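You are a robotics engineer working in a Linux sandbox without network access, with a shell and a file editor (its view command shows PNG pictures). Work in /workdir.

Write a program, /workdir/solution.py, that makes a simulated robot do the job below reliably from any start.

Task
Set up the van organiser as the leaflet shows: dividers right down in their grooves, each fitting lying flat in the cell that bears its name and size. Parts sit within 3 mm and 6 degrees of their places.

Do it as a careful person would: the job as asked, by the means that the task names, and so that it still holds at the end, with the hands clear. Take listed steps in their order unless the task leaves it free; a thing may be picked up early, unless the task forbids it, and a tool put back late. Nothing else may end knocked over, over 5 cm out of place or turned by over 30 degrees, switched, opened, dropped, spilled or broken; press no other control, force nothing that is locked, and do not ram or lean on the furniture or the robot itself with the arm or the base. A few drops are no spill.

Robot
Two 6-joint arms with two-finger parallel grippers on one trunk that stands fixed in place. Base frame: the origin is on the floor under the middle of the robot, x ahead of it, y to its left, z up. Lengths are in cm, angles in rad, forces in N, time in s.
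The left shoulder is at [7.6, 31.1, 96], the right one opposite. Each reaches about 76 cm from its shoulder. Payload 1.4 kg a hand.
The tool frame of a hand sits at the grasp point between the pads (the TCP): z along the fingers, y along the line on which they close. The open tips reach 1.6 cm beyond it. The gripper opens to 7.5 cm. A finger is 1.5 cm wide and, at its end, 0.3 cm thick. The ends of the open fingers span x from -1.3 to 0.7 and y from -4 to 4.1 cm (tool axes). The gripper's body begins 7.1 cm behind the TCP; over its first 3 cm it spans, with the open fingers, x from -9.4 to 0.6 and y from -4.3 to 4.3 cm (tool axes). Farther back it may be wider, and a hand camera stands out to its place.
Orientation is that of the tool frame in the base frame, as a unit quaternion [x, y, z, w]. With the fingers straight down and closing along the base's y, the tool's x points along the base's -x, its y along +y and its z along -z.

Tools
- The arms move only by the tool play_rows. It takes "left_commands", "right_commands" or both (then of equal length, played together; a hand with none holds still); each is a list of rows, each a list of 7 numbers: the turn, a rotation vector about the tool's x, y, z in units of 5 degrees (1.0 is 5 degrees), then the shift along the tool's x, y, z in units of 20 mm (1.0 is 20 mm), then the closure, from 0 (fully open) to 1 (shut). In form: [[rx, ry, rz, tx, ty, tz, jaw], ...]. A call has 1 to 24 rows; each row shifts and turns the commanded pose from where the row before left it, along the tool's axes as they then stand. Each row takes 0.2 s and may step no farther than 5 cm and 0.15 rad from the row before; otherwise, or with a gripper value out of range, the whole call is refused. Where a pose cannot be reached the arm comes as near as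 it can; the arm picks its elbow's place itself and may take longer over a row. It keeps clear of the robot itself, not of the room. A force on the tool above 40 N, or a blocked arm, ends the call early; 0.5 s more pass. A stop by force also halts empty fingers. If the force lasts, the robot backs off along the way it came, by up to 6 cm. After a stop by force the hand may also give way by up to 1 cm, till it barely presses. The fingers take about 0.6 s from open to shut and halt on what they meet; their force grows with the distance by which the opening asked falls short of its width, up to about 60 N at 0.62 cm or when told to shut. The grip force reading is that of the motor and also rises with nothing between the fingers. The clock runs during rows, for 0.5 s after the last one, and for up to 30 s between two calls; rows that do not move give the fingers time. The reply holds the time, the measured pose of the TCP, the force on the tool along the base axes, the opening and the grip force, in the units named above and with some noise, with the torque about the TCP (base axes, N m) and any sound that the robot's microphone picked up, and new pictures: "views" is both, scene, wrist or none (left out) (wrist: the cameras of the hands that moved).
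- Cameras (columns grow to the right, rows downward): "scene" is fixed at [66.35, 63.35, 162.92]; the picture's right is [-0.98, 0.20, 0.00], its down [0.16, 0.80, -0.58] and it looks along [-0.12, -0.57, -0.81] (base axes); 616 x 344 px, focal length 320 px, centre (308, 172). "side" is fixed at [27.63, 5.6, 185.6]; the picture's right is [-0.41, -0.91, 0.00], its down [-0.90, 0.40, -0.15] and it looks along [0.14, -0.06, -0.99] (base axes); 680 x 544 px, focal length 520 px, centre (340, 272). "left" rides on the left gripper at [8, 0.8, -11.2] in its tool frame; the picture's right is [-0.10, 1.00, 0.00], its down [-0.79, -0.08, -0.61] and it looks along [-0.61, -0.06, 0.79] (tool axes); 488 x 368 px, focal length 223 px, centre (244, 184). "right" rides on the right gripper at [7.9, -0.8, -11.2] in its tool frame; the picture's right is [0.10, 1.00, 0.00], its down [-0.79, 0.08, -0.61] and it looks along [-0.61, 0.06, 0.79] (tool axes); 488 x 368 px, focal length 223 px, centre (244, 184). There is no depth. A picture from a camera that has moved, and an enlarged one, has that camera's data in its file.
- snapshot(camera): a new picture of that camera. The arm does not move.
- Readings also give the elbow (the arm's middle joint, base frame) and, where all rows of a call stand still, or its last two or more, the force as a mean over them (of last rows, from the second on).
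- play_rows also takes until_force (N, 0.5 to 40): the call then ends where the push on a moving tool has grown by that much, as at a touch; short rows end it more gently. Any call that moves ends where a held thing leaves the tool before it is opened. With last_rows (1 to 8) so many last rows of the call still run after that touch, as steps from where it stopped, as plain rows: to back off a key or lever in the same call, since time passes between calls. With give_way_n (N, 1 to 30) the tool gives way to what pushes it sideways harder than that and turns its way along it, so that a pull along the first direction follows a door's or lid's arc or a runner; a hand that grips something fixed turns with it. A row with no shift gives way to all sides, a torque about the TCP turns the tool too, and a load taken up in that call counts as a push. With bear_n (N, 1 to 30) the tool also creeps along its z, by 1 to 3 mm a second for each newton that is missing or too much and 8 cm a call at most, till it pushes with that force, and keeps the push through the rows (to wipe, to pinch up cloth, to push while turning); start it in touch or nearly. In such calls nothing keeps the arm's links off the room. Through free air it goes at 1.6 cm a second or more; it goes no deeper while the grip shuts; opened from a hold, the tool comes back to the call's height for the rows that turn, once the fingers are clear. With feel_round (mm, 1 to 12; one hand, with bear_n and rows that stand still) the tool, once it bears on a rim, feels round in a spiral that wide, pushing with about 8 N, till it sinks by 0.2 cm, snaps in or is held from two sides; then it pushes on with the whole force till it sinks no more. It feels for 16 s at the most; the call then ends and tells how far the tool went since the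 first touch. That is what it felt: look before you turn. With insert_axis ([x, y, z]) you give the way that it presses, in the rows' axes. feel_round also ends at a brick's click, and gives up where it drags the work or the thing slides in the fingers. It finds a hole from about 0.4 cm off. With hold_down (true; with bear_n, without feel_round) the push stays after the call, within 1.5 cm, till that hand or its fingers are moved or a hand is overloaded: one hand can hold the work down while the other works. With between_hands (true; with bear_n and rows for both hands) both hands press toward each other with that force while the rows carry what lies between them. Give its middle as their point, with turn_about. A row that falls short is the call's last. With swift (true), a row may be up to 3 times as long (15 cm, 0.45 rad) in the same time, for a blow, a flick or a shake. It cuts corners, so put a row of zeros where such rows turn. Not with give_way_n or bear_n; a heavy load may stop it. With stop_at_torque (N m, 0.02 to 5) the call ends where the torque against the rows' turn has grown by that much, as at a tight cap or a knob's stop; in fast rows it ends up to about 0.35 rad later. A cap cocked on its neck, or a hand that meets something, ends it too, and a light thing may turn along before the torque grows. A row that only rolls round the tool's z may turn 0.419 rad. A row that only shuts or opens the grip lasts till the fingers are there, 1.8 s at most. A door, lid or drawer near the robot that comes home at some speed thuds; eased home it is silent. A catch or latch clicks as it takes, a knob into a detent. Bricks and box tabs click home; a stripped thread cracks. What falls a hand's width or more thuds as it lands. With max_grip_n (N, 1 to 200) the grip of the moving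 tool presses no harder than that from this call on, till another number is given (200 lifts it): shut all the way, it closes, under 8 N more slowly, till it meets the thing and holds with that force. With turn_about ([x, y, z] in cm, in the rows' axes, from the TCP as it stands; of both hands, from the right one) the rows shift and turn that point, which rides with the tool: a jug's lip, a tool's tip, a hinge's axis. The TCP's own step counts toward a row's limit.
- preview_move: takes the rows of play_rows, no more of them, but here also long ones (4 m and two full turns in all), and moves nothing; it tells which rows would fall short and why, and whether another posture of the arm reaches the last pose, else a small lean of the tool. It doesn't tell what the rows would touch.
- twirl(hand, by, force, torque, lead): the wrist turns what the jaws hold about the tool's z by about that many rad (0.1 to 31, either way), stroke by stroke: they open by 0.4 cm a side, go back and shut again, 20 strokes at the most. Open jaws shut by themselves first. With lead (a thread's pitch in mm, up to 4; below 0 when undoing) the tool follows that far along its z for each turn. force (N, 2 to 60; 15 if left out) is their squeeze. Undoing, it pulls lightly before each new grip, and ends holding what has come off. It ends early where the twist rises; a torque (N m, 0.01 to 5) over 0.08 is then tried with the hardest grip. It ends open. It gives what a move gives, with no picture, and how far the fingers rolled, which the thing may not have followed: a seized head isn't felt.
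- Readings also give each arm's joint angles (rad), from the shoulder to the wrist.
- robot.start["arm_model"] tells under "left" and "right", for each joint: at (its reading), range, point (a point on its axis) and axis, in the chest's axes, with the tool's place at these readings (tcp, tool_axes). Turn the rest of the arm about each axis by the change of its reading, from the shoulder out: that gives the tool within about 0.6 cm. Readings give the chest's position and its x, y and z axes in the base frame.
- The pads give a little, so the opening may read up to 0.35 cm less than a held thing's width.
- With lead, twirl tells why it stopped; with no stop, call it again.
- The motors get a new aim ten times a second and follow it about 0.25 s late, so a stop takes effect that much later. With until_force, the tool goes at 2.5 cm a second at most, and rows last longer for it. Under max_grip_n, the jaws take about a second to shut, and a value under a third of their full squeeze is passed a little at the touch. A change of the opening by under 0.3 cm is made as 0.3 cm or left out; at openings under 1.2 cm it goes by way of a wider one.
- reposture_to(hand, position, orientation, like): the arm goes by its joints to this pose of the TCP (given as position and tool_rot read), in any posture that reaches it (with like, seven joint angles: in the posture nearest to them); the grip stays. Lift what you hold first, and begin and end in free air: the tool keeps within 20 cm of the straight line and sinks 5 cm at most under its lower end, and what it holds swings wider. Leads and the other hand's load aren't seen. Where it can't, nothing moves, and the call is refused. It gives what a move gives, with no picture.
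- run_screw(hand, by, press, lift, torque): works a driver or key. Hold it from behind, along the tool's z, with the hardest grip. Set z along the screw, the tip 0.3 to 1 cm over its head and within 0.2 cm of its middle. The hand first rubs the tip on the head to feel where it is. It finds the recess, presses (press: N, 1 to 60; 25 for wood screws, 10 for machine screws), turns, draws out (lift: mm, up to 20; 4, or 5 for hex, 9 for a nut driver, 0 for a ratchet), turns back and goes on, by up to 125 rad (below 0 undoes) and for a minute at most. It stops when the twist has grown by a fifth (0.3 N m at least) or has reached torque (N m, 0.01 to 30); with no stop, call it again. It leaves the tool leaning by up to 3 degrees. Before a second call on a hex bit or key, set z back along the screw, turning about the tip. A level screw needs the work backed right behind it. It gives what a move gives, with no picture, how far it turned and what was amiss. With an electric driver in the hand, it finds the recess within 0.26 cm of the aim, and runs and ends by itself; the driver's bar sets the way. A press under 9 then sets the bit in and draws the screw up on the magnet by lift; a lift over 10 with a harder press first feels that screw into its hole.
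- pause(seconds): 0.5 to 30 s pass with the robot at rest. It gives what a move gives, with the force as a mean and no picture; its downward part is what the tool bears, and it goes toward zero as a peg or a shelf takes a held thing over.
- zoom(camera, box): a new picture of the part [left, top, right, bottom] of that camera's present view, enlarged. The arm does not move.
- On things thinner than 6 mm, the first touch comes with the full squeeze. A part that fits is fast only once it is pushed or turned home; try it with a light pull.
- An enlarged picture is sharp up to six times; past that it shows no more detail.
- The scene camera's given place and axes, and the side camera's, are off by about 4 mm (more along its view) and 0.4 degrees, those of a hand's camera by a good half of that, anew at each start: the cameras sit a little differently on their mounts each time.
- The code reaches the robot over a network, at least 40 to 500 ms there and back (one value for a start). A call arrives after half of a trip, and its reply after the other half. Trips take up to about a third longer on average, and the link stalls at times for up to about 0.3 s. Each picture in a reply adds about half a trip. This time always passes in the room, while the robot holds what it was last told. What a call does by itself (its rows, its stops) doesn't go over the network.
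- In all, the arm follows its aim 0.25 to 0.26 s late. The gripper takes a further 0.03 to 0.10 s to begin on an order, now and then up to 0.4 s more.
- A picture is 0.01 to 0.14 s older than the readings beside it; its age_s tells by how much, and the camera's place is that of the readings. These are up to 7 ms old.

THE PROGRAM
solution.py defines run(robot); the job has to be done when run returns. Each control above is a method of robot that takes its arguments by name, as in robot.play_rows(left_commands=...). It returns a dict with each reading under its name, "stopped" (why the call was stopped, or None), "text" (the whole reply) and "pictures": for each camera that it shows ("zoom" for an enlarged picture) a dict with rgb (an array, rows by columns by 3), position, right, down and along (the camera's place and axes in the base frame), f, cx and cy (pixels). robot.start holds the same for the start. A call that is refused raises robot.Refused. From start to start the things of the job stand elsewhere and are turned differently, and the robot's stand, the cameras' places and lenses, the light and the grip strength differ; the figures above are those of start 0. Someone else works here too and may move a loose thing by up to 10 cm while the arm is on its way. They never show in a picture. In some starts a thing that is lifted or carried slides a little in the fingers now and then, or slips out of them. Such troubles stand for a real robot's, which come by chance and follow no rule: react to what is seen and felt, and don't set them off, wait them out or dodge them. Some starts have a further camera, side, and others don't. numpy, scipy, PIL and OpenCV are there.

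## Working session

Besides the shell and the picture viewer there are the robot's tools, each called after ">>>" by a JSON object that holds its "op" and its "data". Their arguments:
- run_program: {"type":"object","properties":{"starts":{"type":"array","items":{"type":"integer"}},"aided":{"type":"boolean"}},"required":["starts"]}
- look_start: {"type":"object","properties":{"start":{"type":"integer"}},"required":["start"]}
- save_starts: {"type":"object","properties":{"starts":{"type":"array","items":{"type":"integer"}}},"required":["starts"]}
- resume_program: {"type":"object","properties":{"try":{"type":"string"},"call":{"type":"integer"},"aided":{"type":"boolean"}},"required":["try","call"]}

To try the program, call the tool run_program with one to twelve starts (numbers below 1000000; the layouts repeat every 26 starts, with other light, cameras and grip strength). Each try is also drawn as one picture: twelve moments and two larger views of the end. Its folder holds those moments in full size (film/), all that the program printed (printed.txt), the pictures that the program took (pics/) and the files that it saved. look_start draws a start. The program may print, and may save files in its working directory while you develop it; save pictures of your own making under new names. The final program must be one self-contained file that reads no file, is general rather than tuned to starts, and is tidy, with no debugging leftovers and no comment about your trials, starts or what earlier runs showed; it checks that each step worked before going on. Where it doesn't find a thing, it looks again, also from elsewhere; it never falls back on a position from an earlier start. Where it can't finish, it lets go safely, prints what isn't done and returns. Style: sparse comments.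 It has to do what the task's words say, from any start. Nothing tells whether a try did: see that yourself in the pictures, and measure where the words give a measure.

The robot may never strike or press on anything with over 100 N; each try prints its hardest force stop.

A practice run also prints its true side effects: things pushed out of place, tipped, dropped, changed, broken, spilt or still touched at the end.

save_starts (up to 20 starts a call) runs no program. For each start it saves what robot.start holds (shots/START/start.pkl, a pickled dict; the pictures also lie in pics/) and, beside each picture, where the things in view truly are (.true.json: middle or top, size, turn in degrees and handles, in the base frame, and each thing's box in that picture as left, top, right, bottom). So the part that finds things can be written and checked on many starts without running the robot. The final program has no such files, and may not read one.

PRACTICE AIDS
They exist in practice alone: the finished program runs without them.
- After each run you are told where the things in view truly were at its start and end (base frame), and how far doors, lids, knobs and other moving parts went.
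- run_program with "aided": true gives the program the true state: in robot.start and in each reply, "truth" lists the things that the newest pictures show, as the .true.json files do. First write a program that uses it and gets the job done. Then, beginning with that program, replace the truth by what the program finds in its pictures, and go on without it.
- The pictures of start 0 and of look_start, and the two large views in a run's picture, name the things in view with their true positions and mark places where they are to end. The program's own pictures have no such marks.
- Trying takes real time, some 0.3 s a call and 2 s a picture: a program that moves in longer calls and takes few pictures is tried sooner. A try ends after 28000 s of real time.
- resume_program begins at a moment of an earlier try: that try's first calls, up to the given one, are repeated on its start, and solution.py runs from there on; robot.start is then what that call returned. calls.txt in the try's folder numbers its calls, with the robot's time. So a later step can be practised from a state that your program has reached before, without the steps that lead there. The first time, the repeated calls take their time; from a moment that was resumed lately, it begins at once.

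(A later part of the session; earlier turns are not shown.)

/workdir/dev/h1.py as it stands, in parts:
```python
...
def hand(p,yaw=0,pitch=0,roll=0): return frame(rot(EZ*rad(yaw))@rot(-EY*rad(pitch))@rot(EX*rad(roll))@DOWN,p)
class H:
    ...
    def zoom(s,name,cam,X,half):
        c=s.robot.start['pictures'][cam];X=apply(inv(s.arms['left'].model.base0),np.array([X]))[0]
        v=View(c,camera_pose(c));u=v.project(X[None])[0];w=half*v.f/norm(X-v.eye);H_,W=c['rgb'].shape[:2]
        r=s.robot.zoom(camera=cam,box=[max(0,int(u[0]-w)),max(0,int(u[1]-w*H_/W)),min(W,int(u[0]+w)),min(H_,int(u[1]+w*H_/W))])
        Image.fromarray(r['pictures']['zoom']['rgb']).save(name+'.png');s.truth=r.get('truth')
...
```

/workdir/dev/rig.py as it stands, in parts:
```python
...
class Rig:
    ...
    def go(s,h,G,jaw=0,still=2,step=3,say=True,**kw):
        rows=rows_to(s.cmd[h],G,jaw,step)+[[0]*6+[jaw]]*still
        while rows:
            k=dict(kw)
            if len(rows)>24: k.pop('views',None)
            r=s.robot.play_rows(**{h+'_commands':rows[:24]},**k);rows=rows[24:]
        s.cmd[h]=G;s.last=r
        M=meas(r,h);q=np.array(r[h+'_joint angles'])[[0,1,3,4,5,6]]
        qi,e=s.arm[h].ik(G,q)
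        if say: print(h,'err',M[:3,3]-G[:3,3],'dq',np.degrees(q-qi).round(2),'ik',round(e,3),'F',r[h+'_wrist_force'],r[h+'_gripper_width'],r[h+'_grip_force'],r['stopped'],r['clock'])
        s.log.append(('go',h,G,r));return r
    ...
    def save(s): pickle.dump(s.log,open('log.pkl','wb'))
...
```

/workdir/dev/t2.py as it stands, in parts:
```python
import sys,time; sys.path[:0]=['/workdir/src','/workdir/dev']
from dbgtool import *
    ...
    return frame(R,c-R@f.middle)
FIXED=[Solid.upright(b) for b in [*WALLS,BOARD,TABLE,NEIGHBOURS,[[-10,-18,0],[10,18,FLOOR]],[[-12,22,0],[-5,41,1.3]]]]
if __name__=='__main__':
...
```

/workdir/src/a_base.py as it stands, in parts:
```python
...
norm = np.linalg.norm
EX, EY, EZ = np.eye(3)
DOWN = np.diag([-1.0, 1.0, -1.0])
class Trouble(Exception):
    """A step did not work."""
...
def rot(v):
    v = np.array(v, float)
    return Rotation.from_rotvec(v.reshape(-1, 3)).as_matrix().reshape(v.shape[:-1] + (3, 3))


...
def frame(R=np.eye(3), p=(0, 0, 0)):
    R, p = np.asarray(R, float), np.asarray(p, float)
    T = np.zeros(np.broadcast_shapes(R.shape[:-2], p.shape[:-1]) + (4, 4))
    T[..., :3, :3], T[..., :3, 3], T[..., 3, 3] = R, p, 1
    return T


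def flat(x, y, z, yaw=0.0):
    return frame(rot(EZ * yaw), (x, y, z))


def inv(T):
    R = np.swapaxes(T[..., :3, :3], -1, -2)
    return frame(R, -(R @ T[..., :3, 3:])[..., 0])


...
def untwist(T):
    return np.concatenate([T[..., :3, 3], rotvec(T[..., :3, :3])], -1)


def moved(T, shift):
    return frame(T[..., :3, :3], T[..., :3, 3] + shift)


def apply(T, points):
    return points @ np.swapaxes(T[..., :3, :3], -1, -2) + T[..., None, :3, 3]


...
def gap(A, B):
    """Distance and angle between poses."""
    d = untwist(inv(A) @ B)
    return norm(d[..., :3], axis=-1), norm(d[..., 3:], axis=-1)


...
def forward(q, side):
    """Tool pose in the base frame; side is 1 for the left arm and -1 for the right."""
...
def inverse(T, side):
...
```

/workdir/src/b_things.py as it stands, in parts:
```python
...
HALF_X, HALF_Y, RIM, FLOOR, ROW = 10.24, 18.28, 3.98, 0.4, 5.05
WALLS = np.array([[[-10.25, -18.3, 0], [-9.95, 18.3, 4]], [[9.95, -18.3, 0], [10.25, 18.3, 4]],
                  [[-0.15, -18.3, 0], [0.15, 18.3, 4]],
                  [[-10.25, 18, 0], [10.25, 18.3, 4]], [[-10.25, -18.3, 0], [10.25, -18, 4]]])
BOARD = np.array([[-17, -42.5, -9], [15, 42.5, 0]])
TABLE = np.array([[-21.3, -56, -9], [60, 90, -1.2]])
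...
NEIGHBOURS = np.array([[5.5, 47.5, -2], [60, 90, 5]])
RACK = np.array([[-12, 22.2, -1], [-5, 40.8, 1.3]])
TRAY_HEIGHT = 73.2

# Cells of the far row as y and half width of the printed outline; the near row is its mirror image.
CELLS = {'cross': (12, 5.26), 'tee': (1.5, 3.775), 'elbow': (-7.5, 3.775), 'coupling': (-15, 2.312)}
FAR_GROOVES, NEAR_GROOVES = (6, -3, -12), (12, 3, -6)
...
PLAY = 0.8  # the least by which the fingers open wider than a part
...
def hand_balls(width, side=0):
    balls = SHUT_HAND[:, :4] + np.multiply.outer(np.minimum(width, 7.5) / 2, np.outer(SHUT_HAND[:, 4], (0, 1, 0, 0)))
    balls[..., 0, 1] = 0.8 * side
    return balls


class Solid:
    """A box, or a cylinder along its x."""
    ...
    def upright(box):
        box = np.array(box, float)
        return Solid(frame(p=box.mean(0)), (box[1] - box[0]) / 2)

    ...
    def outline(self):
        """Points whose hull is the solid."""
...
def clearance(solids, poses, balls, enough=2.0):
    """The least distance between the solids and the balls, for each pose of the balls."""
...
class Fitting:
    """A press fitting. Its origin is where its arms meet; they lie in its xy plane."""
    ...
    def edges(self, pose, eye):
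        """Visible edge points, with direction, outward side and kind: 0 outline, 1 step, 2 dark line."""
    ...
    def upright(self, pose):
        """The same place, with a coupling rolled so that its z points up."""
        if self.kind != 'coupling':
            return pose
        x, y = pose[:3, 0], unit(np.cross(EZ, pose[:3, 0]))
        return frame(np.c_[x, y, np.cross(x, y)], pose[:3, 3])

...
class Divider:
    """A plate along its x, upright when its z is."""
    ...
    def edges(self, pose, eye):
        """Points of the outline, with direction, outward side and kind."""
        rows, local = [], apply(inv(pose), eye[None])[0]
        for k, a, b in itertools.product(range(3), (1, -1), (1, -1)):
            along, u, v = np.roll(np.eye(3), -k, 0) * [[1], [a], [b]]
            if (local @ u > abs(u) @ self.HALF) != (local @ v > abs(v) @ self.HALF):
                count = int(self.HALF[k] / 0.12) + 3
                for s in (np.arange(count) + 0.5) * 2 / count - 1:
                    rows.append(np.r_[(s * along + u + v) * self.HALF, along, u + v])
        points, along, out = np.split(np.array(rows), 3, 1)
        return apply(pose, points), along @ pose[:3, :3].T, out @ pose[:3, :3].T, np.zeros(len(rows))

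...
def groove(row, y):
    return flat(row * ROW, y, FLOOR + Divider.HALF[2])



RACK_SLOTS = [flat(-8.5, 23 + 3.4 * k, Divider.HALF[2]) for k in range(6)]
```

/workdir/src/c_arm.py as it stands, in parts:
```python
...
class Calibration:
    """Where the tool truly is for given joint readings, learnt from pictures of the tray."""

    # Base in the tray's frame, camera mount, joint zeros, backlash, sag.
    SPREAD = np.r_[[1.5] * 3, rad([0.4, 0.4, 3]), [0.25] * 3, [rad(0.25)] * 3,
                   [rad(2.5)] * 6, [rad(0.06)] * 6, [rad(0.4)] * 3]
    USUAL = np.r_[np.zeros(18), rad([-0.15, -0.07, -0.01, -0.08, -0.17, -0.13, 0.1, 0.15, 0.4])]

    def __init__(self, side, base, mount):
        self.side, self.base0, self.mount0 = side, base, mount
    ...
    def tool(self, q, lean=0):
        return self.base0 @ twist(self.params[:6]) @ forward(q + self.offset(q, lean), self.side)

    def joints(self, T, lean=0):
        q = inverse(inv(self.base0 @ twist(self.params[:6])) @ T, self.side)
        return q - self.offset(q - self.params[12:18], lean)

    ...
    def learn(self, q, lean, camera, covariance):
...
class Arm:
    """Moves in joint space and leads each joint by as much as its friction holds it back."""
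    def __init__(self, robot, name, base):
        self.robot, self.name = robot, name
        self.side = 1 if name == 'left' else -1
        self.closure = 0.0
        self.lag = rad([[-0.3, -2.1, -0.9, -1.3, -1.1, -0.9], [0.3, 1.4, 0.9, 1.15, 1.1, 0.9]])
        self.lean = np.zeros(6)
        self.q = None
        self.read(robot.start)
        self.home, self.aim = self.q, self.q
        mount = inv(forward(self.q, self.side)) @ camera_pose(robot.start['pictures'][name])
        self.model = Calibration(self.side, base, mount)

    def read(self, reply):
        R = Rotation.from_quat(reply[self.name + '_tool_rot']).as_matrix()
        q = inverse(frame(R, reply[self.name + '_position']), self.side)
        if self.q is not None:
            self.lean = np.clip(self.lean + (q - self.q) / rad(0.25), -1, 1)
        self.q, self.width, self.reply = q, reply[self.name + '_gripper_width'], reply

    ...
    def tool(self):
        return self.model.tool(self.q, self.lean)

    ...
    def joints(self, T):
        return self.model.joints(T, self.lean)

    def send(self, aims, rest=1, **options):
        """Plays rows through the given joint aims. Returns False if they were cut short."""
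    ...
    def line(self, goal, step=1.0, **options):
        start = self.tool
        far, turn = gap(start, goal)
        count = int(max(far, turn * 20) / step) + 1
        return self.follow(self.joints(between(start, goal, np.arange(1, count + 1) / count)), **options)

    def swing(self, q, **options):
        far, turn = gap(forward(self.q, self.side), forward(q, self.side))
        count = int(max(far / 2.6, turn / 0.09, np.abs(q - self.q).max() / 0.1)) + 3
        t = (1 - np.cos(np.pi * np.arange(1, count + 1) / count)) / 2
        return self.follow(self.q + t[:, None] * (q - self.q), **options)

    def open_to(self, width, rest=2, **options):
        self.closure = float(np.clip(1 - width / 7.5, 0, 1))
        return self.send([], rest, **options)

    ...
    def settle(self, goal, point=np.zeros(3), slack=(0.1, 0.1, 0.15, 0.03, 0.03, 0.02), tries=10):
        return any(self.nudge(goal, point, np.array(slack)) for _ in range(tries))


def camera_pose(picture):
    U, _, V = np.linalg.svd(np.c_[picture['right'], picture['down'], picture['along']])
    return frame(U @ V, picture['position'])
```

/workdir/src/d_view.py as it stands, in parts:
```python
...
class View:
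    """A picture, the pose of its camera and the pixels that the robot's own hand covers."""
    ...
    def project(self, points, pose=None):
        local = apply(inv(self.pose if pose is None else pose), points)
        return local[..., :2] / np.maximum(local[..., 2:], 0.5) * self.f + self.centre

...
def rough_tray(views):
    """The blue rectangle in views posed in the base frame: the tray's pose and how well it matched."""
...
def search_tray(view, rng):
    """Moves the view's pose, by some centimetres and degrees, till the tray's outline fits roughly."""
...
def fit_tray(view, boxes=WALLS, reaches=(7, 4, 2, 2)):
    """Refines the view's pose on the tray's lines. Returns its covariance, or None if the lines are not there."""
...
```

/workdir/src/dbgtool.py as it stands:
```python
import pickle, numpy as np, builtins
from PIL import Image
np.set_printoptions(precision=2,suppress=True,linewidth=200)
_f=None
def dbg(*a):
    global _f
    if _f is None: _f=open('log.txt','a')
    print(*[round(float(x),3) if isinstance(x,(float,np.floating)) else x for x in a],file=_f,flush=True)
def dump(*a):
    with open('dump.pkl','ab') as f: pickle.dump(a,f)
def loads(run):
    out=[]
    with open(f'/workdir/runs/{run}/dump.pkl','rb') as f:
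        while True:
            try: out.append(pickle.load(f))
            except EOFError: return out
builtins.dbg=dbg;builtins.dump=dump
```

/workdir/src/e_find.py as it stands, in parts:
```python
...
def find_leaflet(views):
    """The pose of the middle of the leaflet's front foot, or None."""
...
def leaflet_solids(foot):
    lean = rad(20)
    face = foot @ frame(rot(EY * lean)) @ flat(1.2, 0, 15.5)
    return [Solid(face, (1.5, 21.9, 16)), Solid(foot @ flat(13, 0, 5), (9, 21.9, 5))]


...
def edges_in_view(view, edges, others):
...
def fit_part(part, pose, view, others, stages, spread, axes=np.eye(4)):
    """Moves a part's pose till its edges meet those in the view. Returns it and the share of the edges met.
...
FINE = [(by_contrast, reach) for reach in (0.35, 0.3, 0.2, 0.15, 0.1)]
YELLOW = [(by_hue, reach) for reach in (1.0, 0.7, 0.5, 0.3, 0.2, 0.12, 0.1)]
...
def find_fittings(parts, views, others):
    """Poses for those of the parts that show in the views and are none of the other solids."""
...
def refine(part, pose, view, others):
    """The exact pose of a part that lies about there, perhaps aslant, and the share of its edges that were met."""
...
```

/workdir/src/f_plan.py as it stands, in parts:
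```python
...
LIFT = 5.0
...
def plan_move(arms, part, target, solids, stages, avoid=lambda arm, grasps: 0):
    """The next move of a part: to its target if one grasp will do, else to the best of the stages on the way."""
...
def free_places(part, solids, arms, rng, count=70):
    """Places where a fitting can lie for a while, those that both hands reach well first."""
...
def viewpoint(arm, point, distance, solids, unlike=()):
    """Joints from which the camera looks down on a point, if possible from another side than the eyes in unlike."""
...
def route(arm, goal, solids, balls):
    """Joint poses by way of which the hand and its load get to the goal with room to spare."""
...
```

View /workdir/view/a.png

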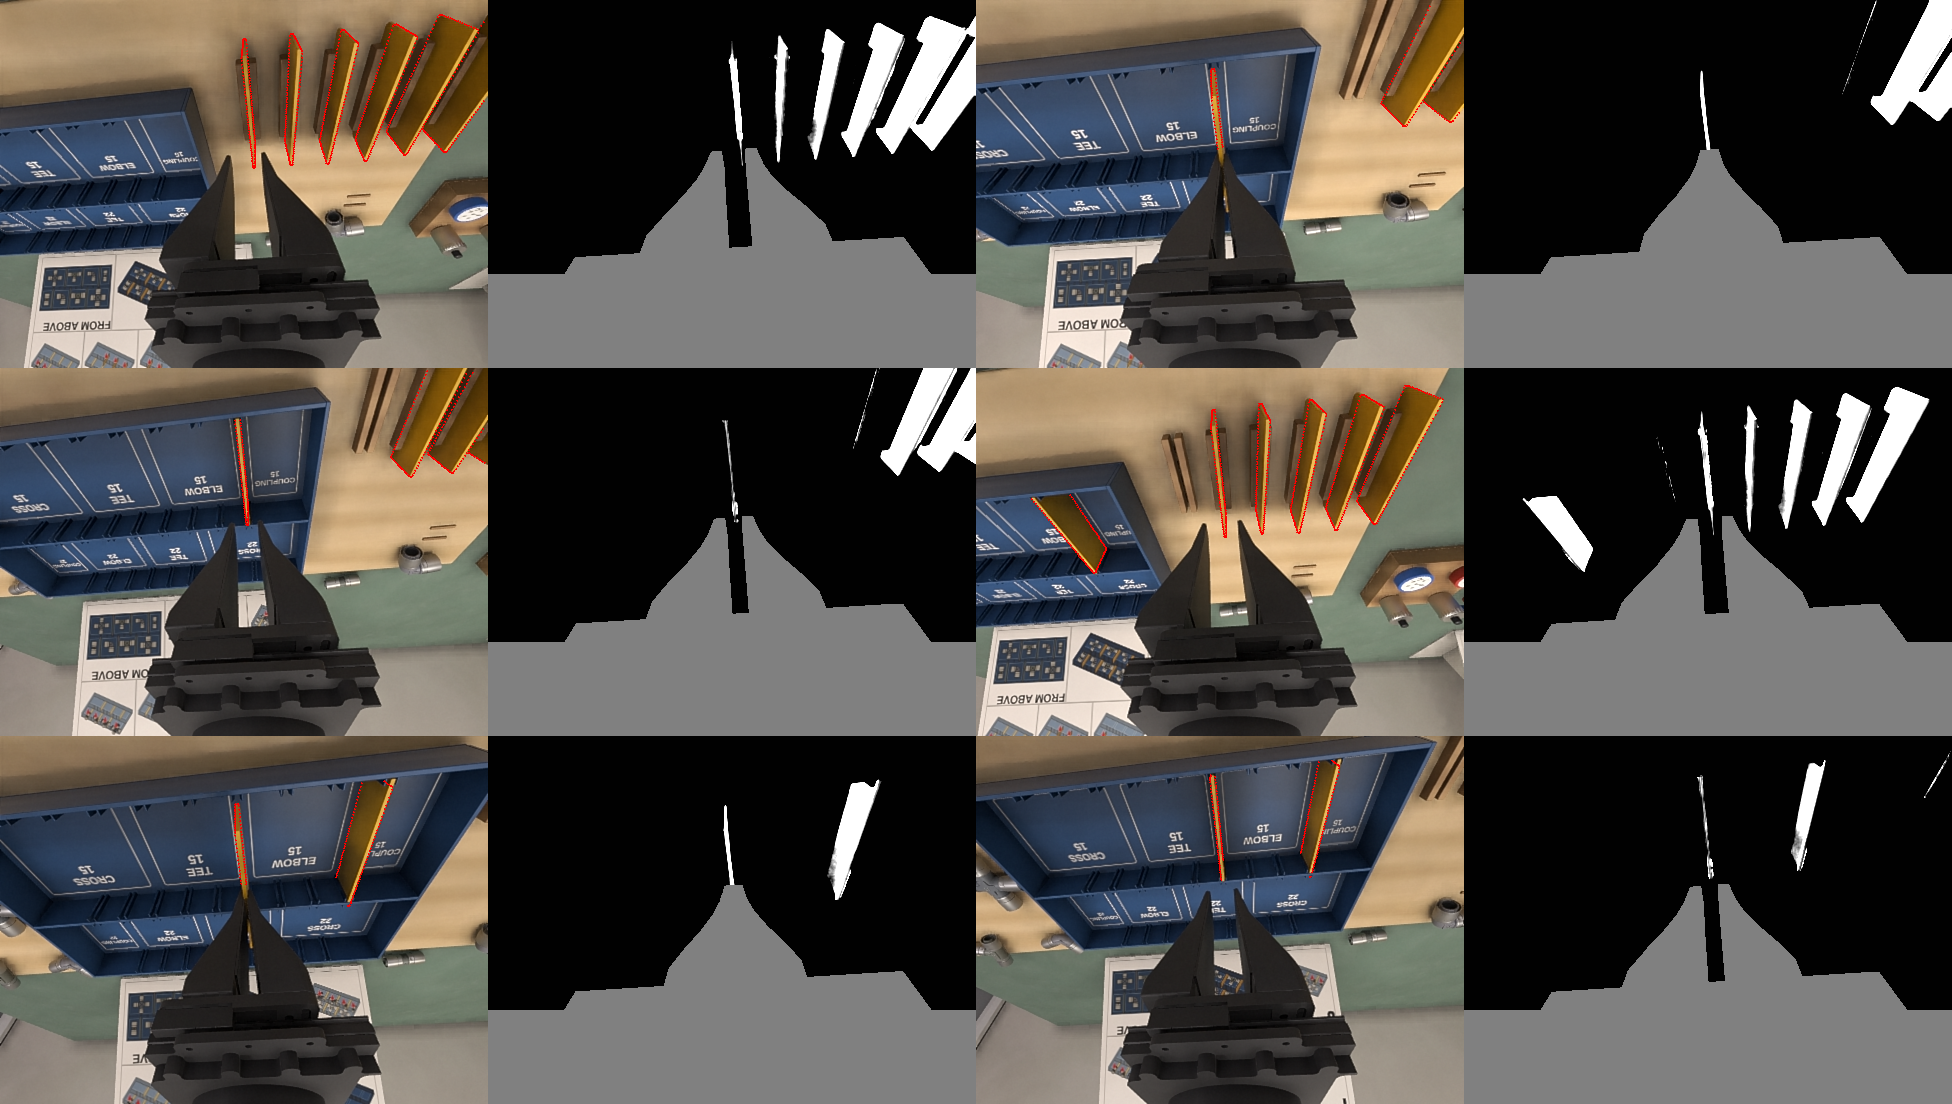

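```bash
cd /workdir/dev; python3 - <<'E'
p='/workdir/src/b_things.py';s=open(p).read()
s=s.replace('''RACK = np.array([[-12, 22.2, -1], [-5, 40.8, 1.3]])
''','''RACK_X, RACK_Y = -8.5, 23 + 3.4 * np.arange(6)
RAILS = np.array([[[RACK_X - 3, y + d - 0.25, -1], [RACK_X + 3, y + d + 0.25, 1.2]] for y in RACK_Y for d in (-0.4, 0.4)])
''')
s=s[:s.index('\n\nRACK_SLOTS')]
s=s.replace('''                count = int(self.HALF[k] / 0.12) + 3
                for s in (np.arange(count) + 0.5) * 2 / count - 1:
''','''                for s in np.linspace(-0.5, 0.5, 10) if k == 1 else np.linspace(-0.95, 0.95, int(self.HALF[k] * 6)):
''')
open(p,'w').write(s)
p='/workdir/src/c_arm.py';s=open(p).read()
s=s.replace('''                self.aim = self.q
                return False
        return True
''','''                self.regain()
                return False
        return True

    def regain(self):
        """After a stop the commanded pose is unknown: commands the present one."""
        self.aim, pose = self.q, forward(self.q, self.side)
        try:
            self.read(self.robot.reposture_to(hand=self.name, position=pose[:3, 3].tolist(),
                                              orientation=Rotation.from_matrix(pose[:3, :3]).as_quat().tolist(),
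                                              like=list(self.reply[self.name + '_joint angles'])))
        except self.robot.Refused as refusal:
            dbg('refused', refusal)  #DBG
            pass
''')
open(p,'w').write(s)
E
cd /workdir; python3 - <<'E'
import sys; sys.path.insert(0,'dev')
from common import *
print(load(0).keys())
E
cat > src/g_job.py <<'E'
from e_find import *  #DEV
from f_plan import *  #DEV

# ---------------------------------------------------------------- getting about and looking

class Bench:
    """The two arms, what they have seen and how they get about."""

    def __init__(self, robot):
        self.robot, self.rng = robot, np.random.default_rng(0)
        pictures = robot.start['pictures']
        tray, _ = rough_tray([View(p, camera_pose(p)) for name, p in pictures.items() if name in ('scene', 'side')])
        self.arms = [Arm(robot, name, inv(tray)) for name in ('left', 'right')]
        self.fittings = [Fitting(kind, size) for size in (22, 15) for kind in CELLS]
        self.dividers = [Divider(None) for _ in RACK_Y]
        self.parts = self.dividers + self.fittings
        self.fixed = [Solid.upright(box) for box in (*WALLS, BOARD, TABLE, NEIGHBOURS, *RAILS, [[-10, -18, 0], [10, 18, FLOOR]])]
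        self.unseen = [Solid.upright([[-22, -56, 0], [24, 50, 5]])]
        self.leaflet = [Solid.upright([[18, -40, 0], [45, 40, 30]])]
        self.busy = None

    def solids(self, but=None):
        parts = [p for p in self.parts if p is not but and p.pose is not None]
        return self.fixed + self.leaflet + [s for p in parts for s in p.solids(p.pose)]

    def obstacles(self, but=None):
        return self.solids(but) + self.unseen * any(p.pose is None for p in self.parts)

    def park(self, arm):
        goal = inverse(frame(DOWN, (23, 48 * arm.side, 100)), arm.side)
        if np.abs(goal - arm.q).max() > 0.1:
            self.travel(arm, goal)

    def use(self, arm):
        if self.busy is not arm:
            self.park(self.arms[arm is self.arms[0]])
            self.busy = arm

    def travel(self, arm, goal):
        balls, load = hand_balls(max(arm.width, 7.5 * (1 - arm.closure)), arm.side), arm.load
        if load:
            balls = np.r_[balls, np.c_[apply(arm.grip, load.balls[:, :3]), load.balls[:, 3]]]
        for q in route(arm, goal, self.obstacles(load), balls):
            if not arm.swing(q):
                raise Trouble('the arm was stopped on its way')

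    def look(self, arm):
        """A picture from the hand. Where it shows the tray, that also corrects the arm's model."""
        arm.send([], 1, views='wrist')
        model = arm.model
        view = View(arm.reply['pictures'][arm.name], arm.tool @ model.mount, model.mount, arm.width)
        guess = view.pose
        if arm.load:
            arm.load.pose = arm.tool @ arm.grip
        boxes = np.r_[WALLS, [s.bounds for p in self.parts if p.pose is not None for s in p.solids(p.pose)] or WALLS]
        covariance = fit_tray(view, boxes) if model.sights else None
        for _ in range(3 * (len(model.sights) < 4)):
            if covariance is None:
                view.pose = guess
                search_tray(view, self.rng)
                covariance = fit_tray(view, boxes)
        view.on_tray = covariance is not None
        if view.on_tray:
            dbg('      look', arm.name, ((view.pose @ inv(model.mount))[:3, 3] - arm.tool[:3, 3]) * 10, view.quality)  #DBG
            model.learn(arm.q, arm.lean, view.pose, covariance)
        view.pose, view.mount = arm.tool @ model.mount, model.mount
        view.picture = arm.reply['pictures'][arm.name]; view.truth = arm.reply.get('truth'); view.width = arm.width  #DBG
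        return view

    def enlarge(self, arm, view, part):
        """A sharper picture of a part, from where the view was taken."""
        uv = view.project(np.vstack([s.outline() for s in part.solids(part.pose)]))
        low, high = np.clip([uv.min(0), uv.max(0)], 0, view.size)
        margin = 1.2 * view.f / norm(part.pose[:3, 3] - view.eye)
        half = view.size * np.clip((((high - low) / 2 + margin) / view.size).max(), 1 / 12, 1 / 2)
        middle = np.clip((low + high) / 2, half, view.size - half)
        reply = self.robot.zoom(camera=arm.name, box=[int(round(v)) for v in np.r_[middle - half, middle + half]])
        close = View(reply['pictures']['zoom'], view.pose, view.mount, arm.width)
        close.picture = reply['pictures']['zoom']; close.truth = view.truth; close.width = arm.width  #DBG
        return close

    def calibrate(self, arm):
        """Looks at the tray from several sides till the arm's model is good."""
        self.use(arm)
        eyes = []
        for x, y, distance in ((-3, 3, 33), (-4, 8, 26), (0, -2, 28), (-5, 9, 22), (2, 6, 24), (-4, 2, 22), (0, 0, 32),
                               (-5, 12, 30), (-5, -4, 30), (0, 8, 28)):
            q = viewpoint(arm, np.array([x, y * arm.side, 0.0]), distance, self.obstacles(), eyes)
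            if q is not None and len(arm.model.sights) < 6:
                self.travel(arm, q)
                eyes.append(self.look(arm).eye)
        if len(arm.model.sights) < 4:
            raise Trouble('the tray was not found')

    def sweep(self, arm, earlier=()):
        """Pictures of this arm's half of the bench."""
        self.use(arm)
        arm.closure = 1.0
        views = []
        for x, y in ((-13, 10), (-11, 35), (12, 36), (13, 22), (-2, 46), (15, 0)):
            q = viewpoint(arm, np.array([x, y * arm.side, 0.0]), 31, self.obstacles(), [v.eye for v in earlier])
            if q is not None:
                self.travel(arm, q)
                views.append(self.look(arm))
        return views

    def survey(self):
        views = []
        for arm in self.arms[::-1]:
            arm.closure = 1.0
            self.calibrate(arm)
            views += self.sweep(arm)
        foot = find_leaflet(views)
        if foot is not None:
            self.leaflet = leaflet_solids(foot)
        for divider, y in zip(self.dividers, RACK_Y):
            divider.pose = flat(RACK_X, y, Divider.HALF[2])
        for part, pose in find_fittings(self.fittings, views, self.solids()).items():
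            part.pose = pose

    def measure(self, arm, view, part):
        """Fits a part that is not held to an enlarged picture; True if it is there."""
        close, others = self.enlarge(arm, view, part), self.solids(part)
        if part.kind == 'divider':
            pose, share = fit_part(part, part.pose, close, others, YELLOW, np.array([0.7, 0.3, 0.12, 0.03, 0.01, 0.03]))
        else:
            pose, share = refine(part, part.pose, close, others)
        note('measure', close, part, pose, share, others)  #DBG
        if share > 0.5:
            part.pose = part.upright(pose)
        return share > 0.5

    def inspect(self, part):
        """Takes a close look at a part from above; True if it is where it was thought to be."""
        eyes = []
        middle = apply(part.pose, part.middle[None])[0]
        arms = sorted(self.arms, key=lambda a: norm(a.shoulder - middle) - 8 * (a is self.busy))
        for arm, distance in itertools.product(arms, (22, 27, 33)):
            q = viewpoint(arm, middle, distance, self.obstacles(), eyes)
            if q is not None and len(eyes) < 2:
                self.use(arm)
                self.travel(arm, q)
                view = self.look(arm)
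                eyes.append(view.eye)
                if self.measure(arm, view, part):
                    return True
        return False


# ---------------------------------------------------------------- the job

IN_HAND = np.array([0.5, 0.1, 0.5, 0.06, 0.25, 0.04])


class Job(Bench):
    def opening(self, arm, tool, away, width, part):
        """As wide as the fingers can open here with room to spare."""
        tools = moved(tool, np.outer((0, 1, 2), away))
        rooms = [clearance(self.solids(part), tools, hand_balls(width + play, arm.side), 0.3).min() + 0.01 * play
                 for play in (PLAY, 1.4, 2.0)]
        return min(7.5, width + (PLAY, 1.4, 2.0)[np.argmax(rooms)])

    def pick(self, part, move):
        arm, grasp = move.arm, move.grasp

        def stance(back, up=0):
            return moved(part.pose @ grasp.pose, back * part.pose[:3, :3] @ grasp.away + up * EZ)

        self.use(arm)
        planned = part.pose
        arm.closure = 1 - self.opening(arm, stance(0), part.pose[:3, :3] @ grasp.away, grasp.width, part) / 7.5
        self.travel(arm, arm.joints(stance(2.5, 2.5)))
        for back in (2.5, 0):
            if not self.measure(arm, self.look(arm), part) or gap(planned, part.pose)[0] > 1.2:
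                raise Trouble(f'the {part.name} has moved')
            arm.line(stance(back), 0.7)
            arm.settle(stance(back), EZ, tries=4)
        dbg('    at', (untwist(inv(stance(0)) @ arm.tool) * [10, 10, 10, 57, 57, 57]).round(1))  #DBG
        arm.open_to(0)
        dbg('    shut', arm.width, grasp.width, (untwist(inv(stance(0)) @ arm.tool) * [10, 10, 10, 57, 57, 57]).round(1))  #DBG
        if not max(0.07, grasp.width - 0.5) < arm.width < grasp.width + 0.3:
            raise Trouble(f'the {part.name} was missed')
        arm.load, arm.grip = part, inv(arm.tool) @ part.pose
        arm.grip = moved(arm.grip, -EY * apply(arm.grip, apply(grasp.pose, 1.5 * EZ[None]))[0, 1])
        if not arm.line(moved(arm.tool, EZ * max(2, FLOOR + LIFT + 1.5 - part.pose[2, 3]))):
            raise Trouble('the arm was stopped while lifting')

    def check_grip(self, arm):
        """Sees how the part now sits in the fingers."""
        part = arm.load
        view = self.look(arm)
        part.pose = arm.tool @ arm.grip
        close = self.enlarge(arm, view, part)
        stages = YELLOW[2:] if part.kind == 'divider' else FINE
        pose, share = fit_part(part, part.pose, close, self.solids(part), stages, IN_HAND, inv(arm.grip) @ flat(0, 0, 1.2))
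        note('grip', close, part, pose, share, self.solids(part))  #DBG
        if share > 0.4:
            arm.grip = inv(arm.tool) @ pose

    def place(self, part, move):
        arm = move.arm

        def stance(up):
            return moved(move.place @ inv(arm.grip), up * EZ)

        def middle():
            return apply(arm.grip, part.middle[None])[0]

        self.travel(arm, arm.joints(stance(LIFT)))
        self.check_grip(arm)
        if part.kind == 'divider':
            arm.line(stance(4.1), 0.5)
            self.check_grip(arm)
            arm.settle(stance(4.1), middle(), (0.06, 0.05, 0.15, 0.03, 0.015, 0.012))
            dbg('    over', (untwist(inv(moved(move.place, 4.1 * EZ)) @ arm.tool @ arm.grip) * [10, 10, 10, 57, 57, 57]).round(1))  #DBG
            arm.line(stance(0.1), 0.5, free=False)
        else:
            arm.line(stance(0.8), 0.7)
            self.check_grip(arm)
            arm.line(stance(0.1), 0.5)
            arm.settle(stance(0.08), middle(), (0.06, 0.06, 0.08, 0.03, 0.03, 0.02))
        dbg('    down', (untwist(inv(move.place) @ arm.tool @ arm.grip) * [10, 10, 10, 57, 57, 57]).round(1), arm.reply[arm.name + '_wrist_force'])  #DBG
        away = move.place[:3, :3] @ move.grasp.away
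        arm.open_to(self.opening(arm, arm.tool, away, move.grasp.width, part))
        arm.load, part.pose = None, move.place
        arm.line(moved(arm.tool, 2.5 * away), 0.7)
        arm.line(moved(arm.tool, 2.5 * EZ))
        self.measure(arm, self.look(arm), part)

    def withdraw(self, arm):
        arm.open_to(max(arm.width + 0.6, 7.5 * (1 - arm.closure)))
        arm.load = None
        if arm.tool[2, 3] < 7:
            arm.line(moved(arm.tool, EZ * (8 - arm.tool[2, 3])))

    def put(self, part):
        for attempt in range(4):
            try:
                if part.kind != 'divider' and not self.inspect(part):
                    raise Trouble('lost')
                solids = self.solids(part)
                stages = (lambda: [groove(-1, y) for y in (9, 6, 0, -3, -9)]) if part.kind == 'divider' else (
                    lambda: free_places(part, solids, self.arms, self.rng))
                move = plan_move(self.arms, part, part.target, solids, stages)
                if move.arm is None:
                    raise Trouble('no plan')
                dbg('PUT', part.name, move.arm.name, round(move.cost, 1), move.final, 'from', part.pose[:3, 3].round(1), 'to', move.place[:3, 3].round(1), 'w', move.grasp.width, 'z', (part.pose @ move.grasp.pose)[:3, 2], move.arm.reply['clock'])  #DBG
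                self.pick(part, move)
                self.place(part, move)
                if move.final:
                    return
            except Trouble as trouble:
                dbg('TROUBLE', part.name, trouble)  #DBG
                self.withdraw(self.busy)
                if str(trouble) in ('lost', 'no plan'):
                    return

    def work(self):
        self.survey()
        grooves = [groove(1, y) for y in FAR_GROOVES[::-1]] + [groove(-1, y) for y in NEAR_GROOVES[::-1]]
        for divider, target in zip(self.dividers, grooves):
            divider.target = target
        for part in self.parts:
            if part.pose is not None:
                self.put(part)
        self.park(self.busy)


def run(robot):
    Job(robot).work()
E
python3 - <<'E'
p='/workdir/src/c_arm.py';s=open(p).read()
s=s.replace("        self.closure = 0.0\n","        self.closure = 0.0\n        self.load, self.grip = None, None\n")
open(p,'w').write(s)
E
cat > dev/wrap.py <<'E'
import sys,builtins,os; sys.path[:0]=['/workdir/src','/workdir/dev']
from dbgtool import *
import g_job as G
from g_job import *
S={'n':0,'o':None}
def tname(f): return 'yellow divider' if f.kind=='divider' else ('large ' if f.size==22 else 'small ')+f.kind
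def terr(f,P,T):
    if not T or S['o'] is None: return ''
    m=apply(P,f.middle[None])[0];ts=[t for t in T if t['name']==tname(f)]
    if not ts: return 'not in truth'
    t=min(ts,key=lambda t:norm(np.array(t['centre'])-S['o']-m));c=m-(np.array(t['centre'])-S['o']);per={'cross':90,'coupling':180,'divider':180}.get(f.kind,360)
    R=P[:3,:3]@rot(-EZ*np.pi/2*(f.kind in('tee','elbow','divider')))
    y=(np.degrees(np.arctan2(R[1,0],R[0,0]))-t['yaw']+per/2)%per-per/2
    return 'ERR %s yaw %.1f tilt %.0f/%s'%((c*10).round(1),y,np.degrees(abs(np.arcsin(P[2,0])) if f.kind=='coupling' else np.arccos(min(1,P[2,2]))),t['tilt'])
def note(tag,v,f,P,share,others):
    S['n']+=1;d=untwist(inv(f.pose)@P)*[10,10,10,57,57,57]
    dbg('   ',S['n'],tag,f.name,'%.2f'%share,'d',d.round(1),terr(f,P,v.truth))
    im=v.rgb.copy()
    for Q,col in ((f.pose,(0,0,255)),(P,(255,0,0))):
        pts,uv,n,k=edges_in_view(v,f.edges(Q,v.eye),others)
        for u in uv: cv2.circle(im,tuple(int(x) for x in (u-.5)*8),7,col,-1,cv2.LINE_AA,3)
    cv2.putText(im,'%d %s %s %.2f'%(S['n'],tag,f.name,share),(4,16),0,.55,(255,255,255),2)
    os.makedirs('n',exist_ok=True);Image.fromarray(im.clip(0,255).astype(np.uint8)).save('n/%03d.jpg'%S['n'],quality=88)
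    dump('note',v.picture,v.pose,v.mount,v.width,v.truth,S['n'],tag,f.name,f.pose,P,share,[(p.name,p.pose) for p in S['job'].parts if p is not f])
builtins.note=note
_i=Job.__init__
def init(self,robot):
    _i(self,robot);S['job']=self
    o=inv(self.arms[0].model.base0)[:3,3];S['o']=np.array([round((o[0]-1.3)/5)*5+1.3,round((o[1]-2)/5)*5+2,73.2])
    dv=[t for t in robot.start.get('truth',[]) if 'div' in t['name']]
    if dv: S['o'][0]=dv[0]['centre'][0]+8.5;S['o'][1]=min([(t['centre'][1]-y for t in dv[:1] for y in RACK_Y)][0],key=lambda y:abs(y-S['o'][1]))
    dbg('origin',S['o'],o)
Job.__init__=init
E
cat > solution.py <<'E'
import sys; sys.path[:0]=['/workdir/src','/workdir/dev']
from wrap import *
E
sed -i 's/NEIGHBOURS,\[\[-10,-18,0\],\[10,18,FLOOR\]\],\[\[-12,22,0\],\[-5,41,1.3\]\]/NEIGHBOURS,[[-10,-18,0],[10,18,FLOOR]],*RAILS/' dev/t2.py; python3 -c "import solution"
```

```text
dict_keys(['stopped', 'text', 'clock', 'left_position', 'left_tool_rot', 'left_wrist_force', 'left_torque', 'left_gripper_width', 'left_grip_force', 'left_joint angles', 'left_elbow', 'right_position', 'right_tool_rot', 'right_wrist_force', 'right_torque', 'right_gripper_width', 'right_grip_force', 'right_joint angles', 'right_elbow', 'chest position', 'chest axes', 'pictures', 'arm_model'])
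```

>>> {"op": "run_program", "data": {"starts": [4,9], "aided": true}}

```text
start 4: the program ran to its end; ended at 1157 s after 736 calls; force stops 2, the hardest at 40 N; side effects: none; picture: runs/012_start4/film.png
truly, at the start (base frame, cm): large cross middle [41.9, -33.0, 74.5], turned -25.0 degrees; yellow divider middle [47.8, 37.0, 75.0], turned -90.0 degrees; large tee middle [54.3, -43.5, 74.5], turned 79.0 degrees; yellow divider middle [47.8, 33.6, 75.0], turned -90.0 degrees; large elbow middle [68.2, 23.8, 74.5], turned 106.0 degrees; yellow divider middle [47.8, 30.2, 75.0], turned -90.0 degrees; large coupling middle [46.5, -43.9, 74.5], turned -80.0 degrees; small coupling middle [65.9, 29.9, 74.2], turned 35.0 degrees; yellow divider middle [47.8, 26.8, 75.0], turned -90.0 degrees; small elbow middle [72.6, -37.7, 73.7], turned -6.0 degrees; yellow divider middle [47.8, 23.4, 75.0], turned -90.0 degrees; small tee middle [65.8, -39.5, 74.2], turned -82.0 degrees; yellow divider middle [47.8, 20.0, 75.0], turned -90.0 degrees; small cross middle [38.3, -12.2, 73.8], turned 136.0 degrees; van organiser middle [56.3, -3.0, 75.2], turned -90.0 degrees; organiser kit board middle [55.3, -3.0, 73.2], turned -90.0 degrees
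truly, at the end (base frame, cm): large cross middle [50.2, 13.9, 74.9], turned -62.0 degrees; yellow divider middle [40.8, 14.5, 74.6], turned 55.0 degrees; large tee middle [52.3, 4.3, 74.9], turned -81.0 degrees; yellow divider middle [42.1, 4.0, 75.4], turned -82.0 degrees; large elbow middle [53.5, -4.2, 74.9], turned -83.0 degrees; yellow divider middle [43.5, -4.5, 73.7], turned 122.0 degrees; large coupling middle [54.1, -9.0, 74.9], turned 9.0 degrees; small coupling middle [49.7, 11.1, 76.3], turned 42.0 degrees; yellow divider middle [51.7, 8.5, 75.4], turned -82.0 degrees; small elbow middle [45.5, 7.8, 76.4], turned 14.0 degrees; yellow divider middle [53.0, -0.4, 75.4], turned -82.0 degrees; small tee middle [42.8, -0.5, 74.7], turned -84.0 degrees; yellow divider middle [41.0, 10.2, 75.5], turned 9.0 degrees; small cross middle [44.4, -11.0, 74.6], turned 97.0 degrees

start 9: the program ran to its end; ended at 1042 s after 696 calls; force stops 0; side effects: van large coupling on the floor; picture: runs/012_start9/film.png
truly, at the start (base frame, cm): large cross middle [43.3, -29.2, 74.5], turned -40.0 degrees; yellow divider middle [47.8, 37.0, 75.0], turned -90.0 degrees; large tee middle [50.9, -40.7, 74.5], turned -155.0 degrees; yellow divider middle [47.8, 33.6, 75.0], turned -90.0 degrees; large elbow middle [61.1, 26.2, 74.5], turned 152.0 degrees; yellow divider middle [47.8, 30.2, 75.0], turned -90.0 degrees; large coupling middle [38.2, -39.2, 74.2], turned -159.0 degrees; small coupling middle [69.4, 31.2, 74.2], turned -3.0 degrees; yellow divider middle [47.8, 26.8, 75.0], turned -90.0 degrees; small elbow middle [65.6, -33.2, 74.2], turned -12.0 degrees; yellow divider middle [47.8, 23.4, 75.0], turned -90.0 degrees; small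 tee middle [75.3, -33.2, 73.0], turned 12.0 degrees; yellow divider middle [47.8, 20.0, 75.0], turned -90.0 degrees; small cross middle [60.8, -41.7, 74.2], turned -179.0 degrees; blue thermometer middle [64.8, 47.4, 74.3], turned -90.0 degrees
truly, at the end (base frame, cm): large cross middle [61.4, 7.4, 74.9], turned 0.0 degrees; yellow divider middle [51.5, 7.2, 76.0], turned -131.0 degrees; large tee middle [60.9, -3.0, 74.9], turned -90.0 degrees; yellow divider middle [51.4, 0.5, 75.4], turned -95.0 degrees; large elbow middle [41.4, 0.4, 74.5], turned -145.0 degrees; yellow divider middle [51.0, -8.8, 75.4], turned -92.0 degrees; large coupling middle [39.6, -11.8, 1.3], turned 109.0 degrees; small coupling middle [50.9, 12.2, 74.8], turned -1.0 degrees; yellow divider middle [61.6, 2.9, 75.4], turned -92.0 degrees; small elbow middle [51.7, 4.6, 74.6], turned -115.0 degrees; yellow divider middle [61.2, -7.8, 75.2], turned -92.0 degrees; small tee middle [50.0, -4.6, 74.6], turned -112.0 degrees; yellow divider middle [51.5, 10.2, 73.7], turned -47.0 degrees; small cross middle [51.8, -16.1, 74.6], turned -93.0 degrees
```

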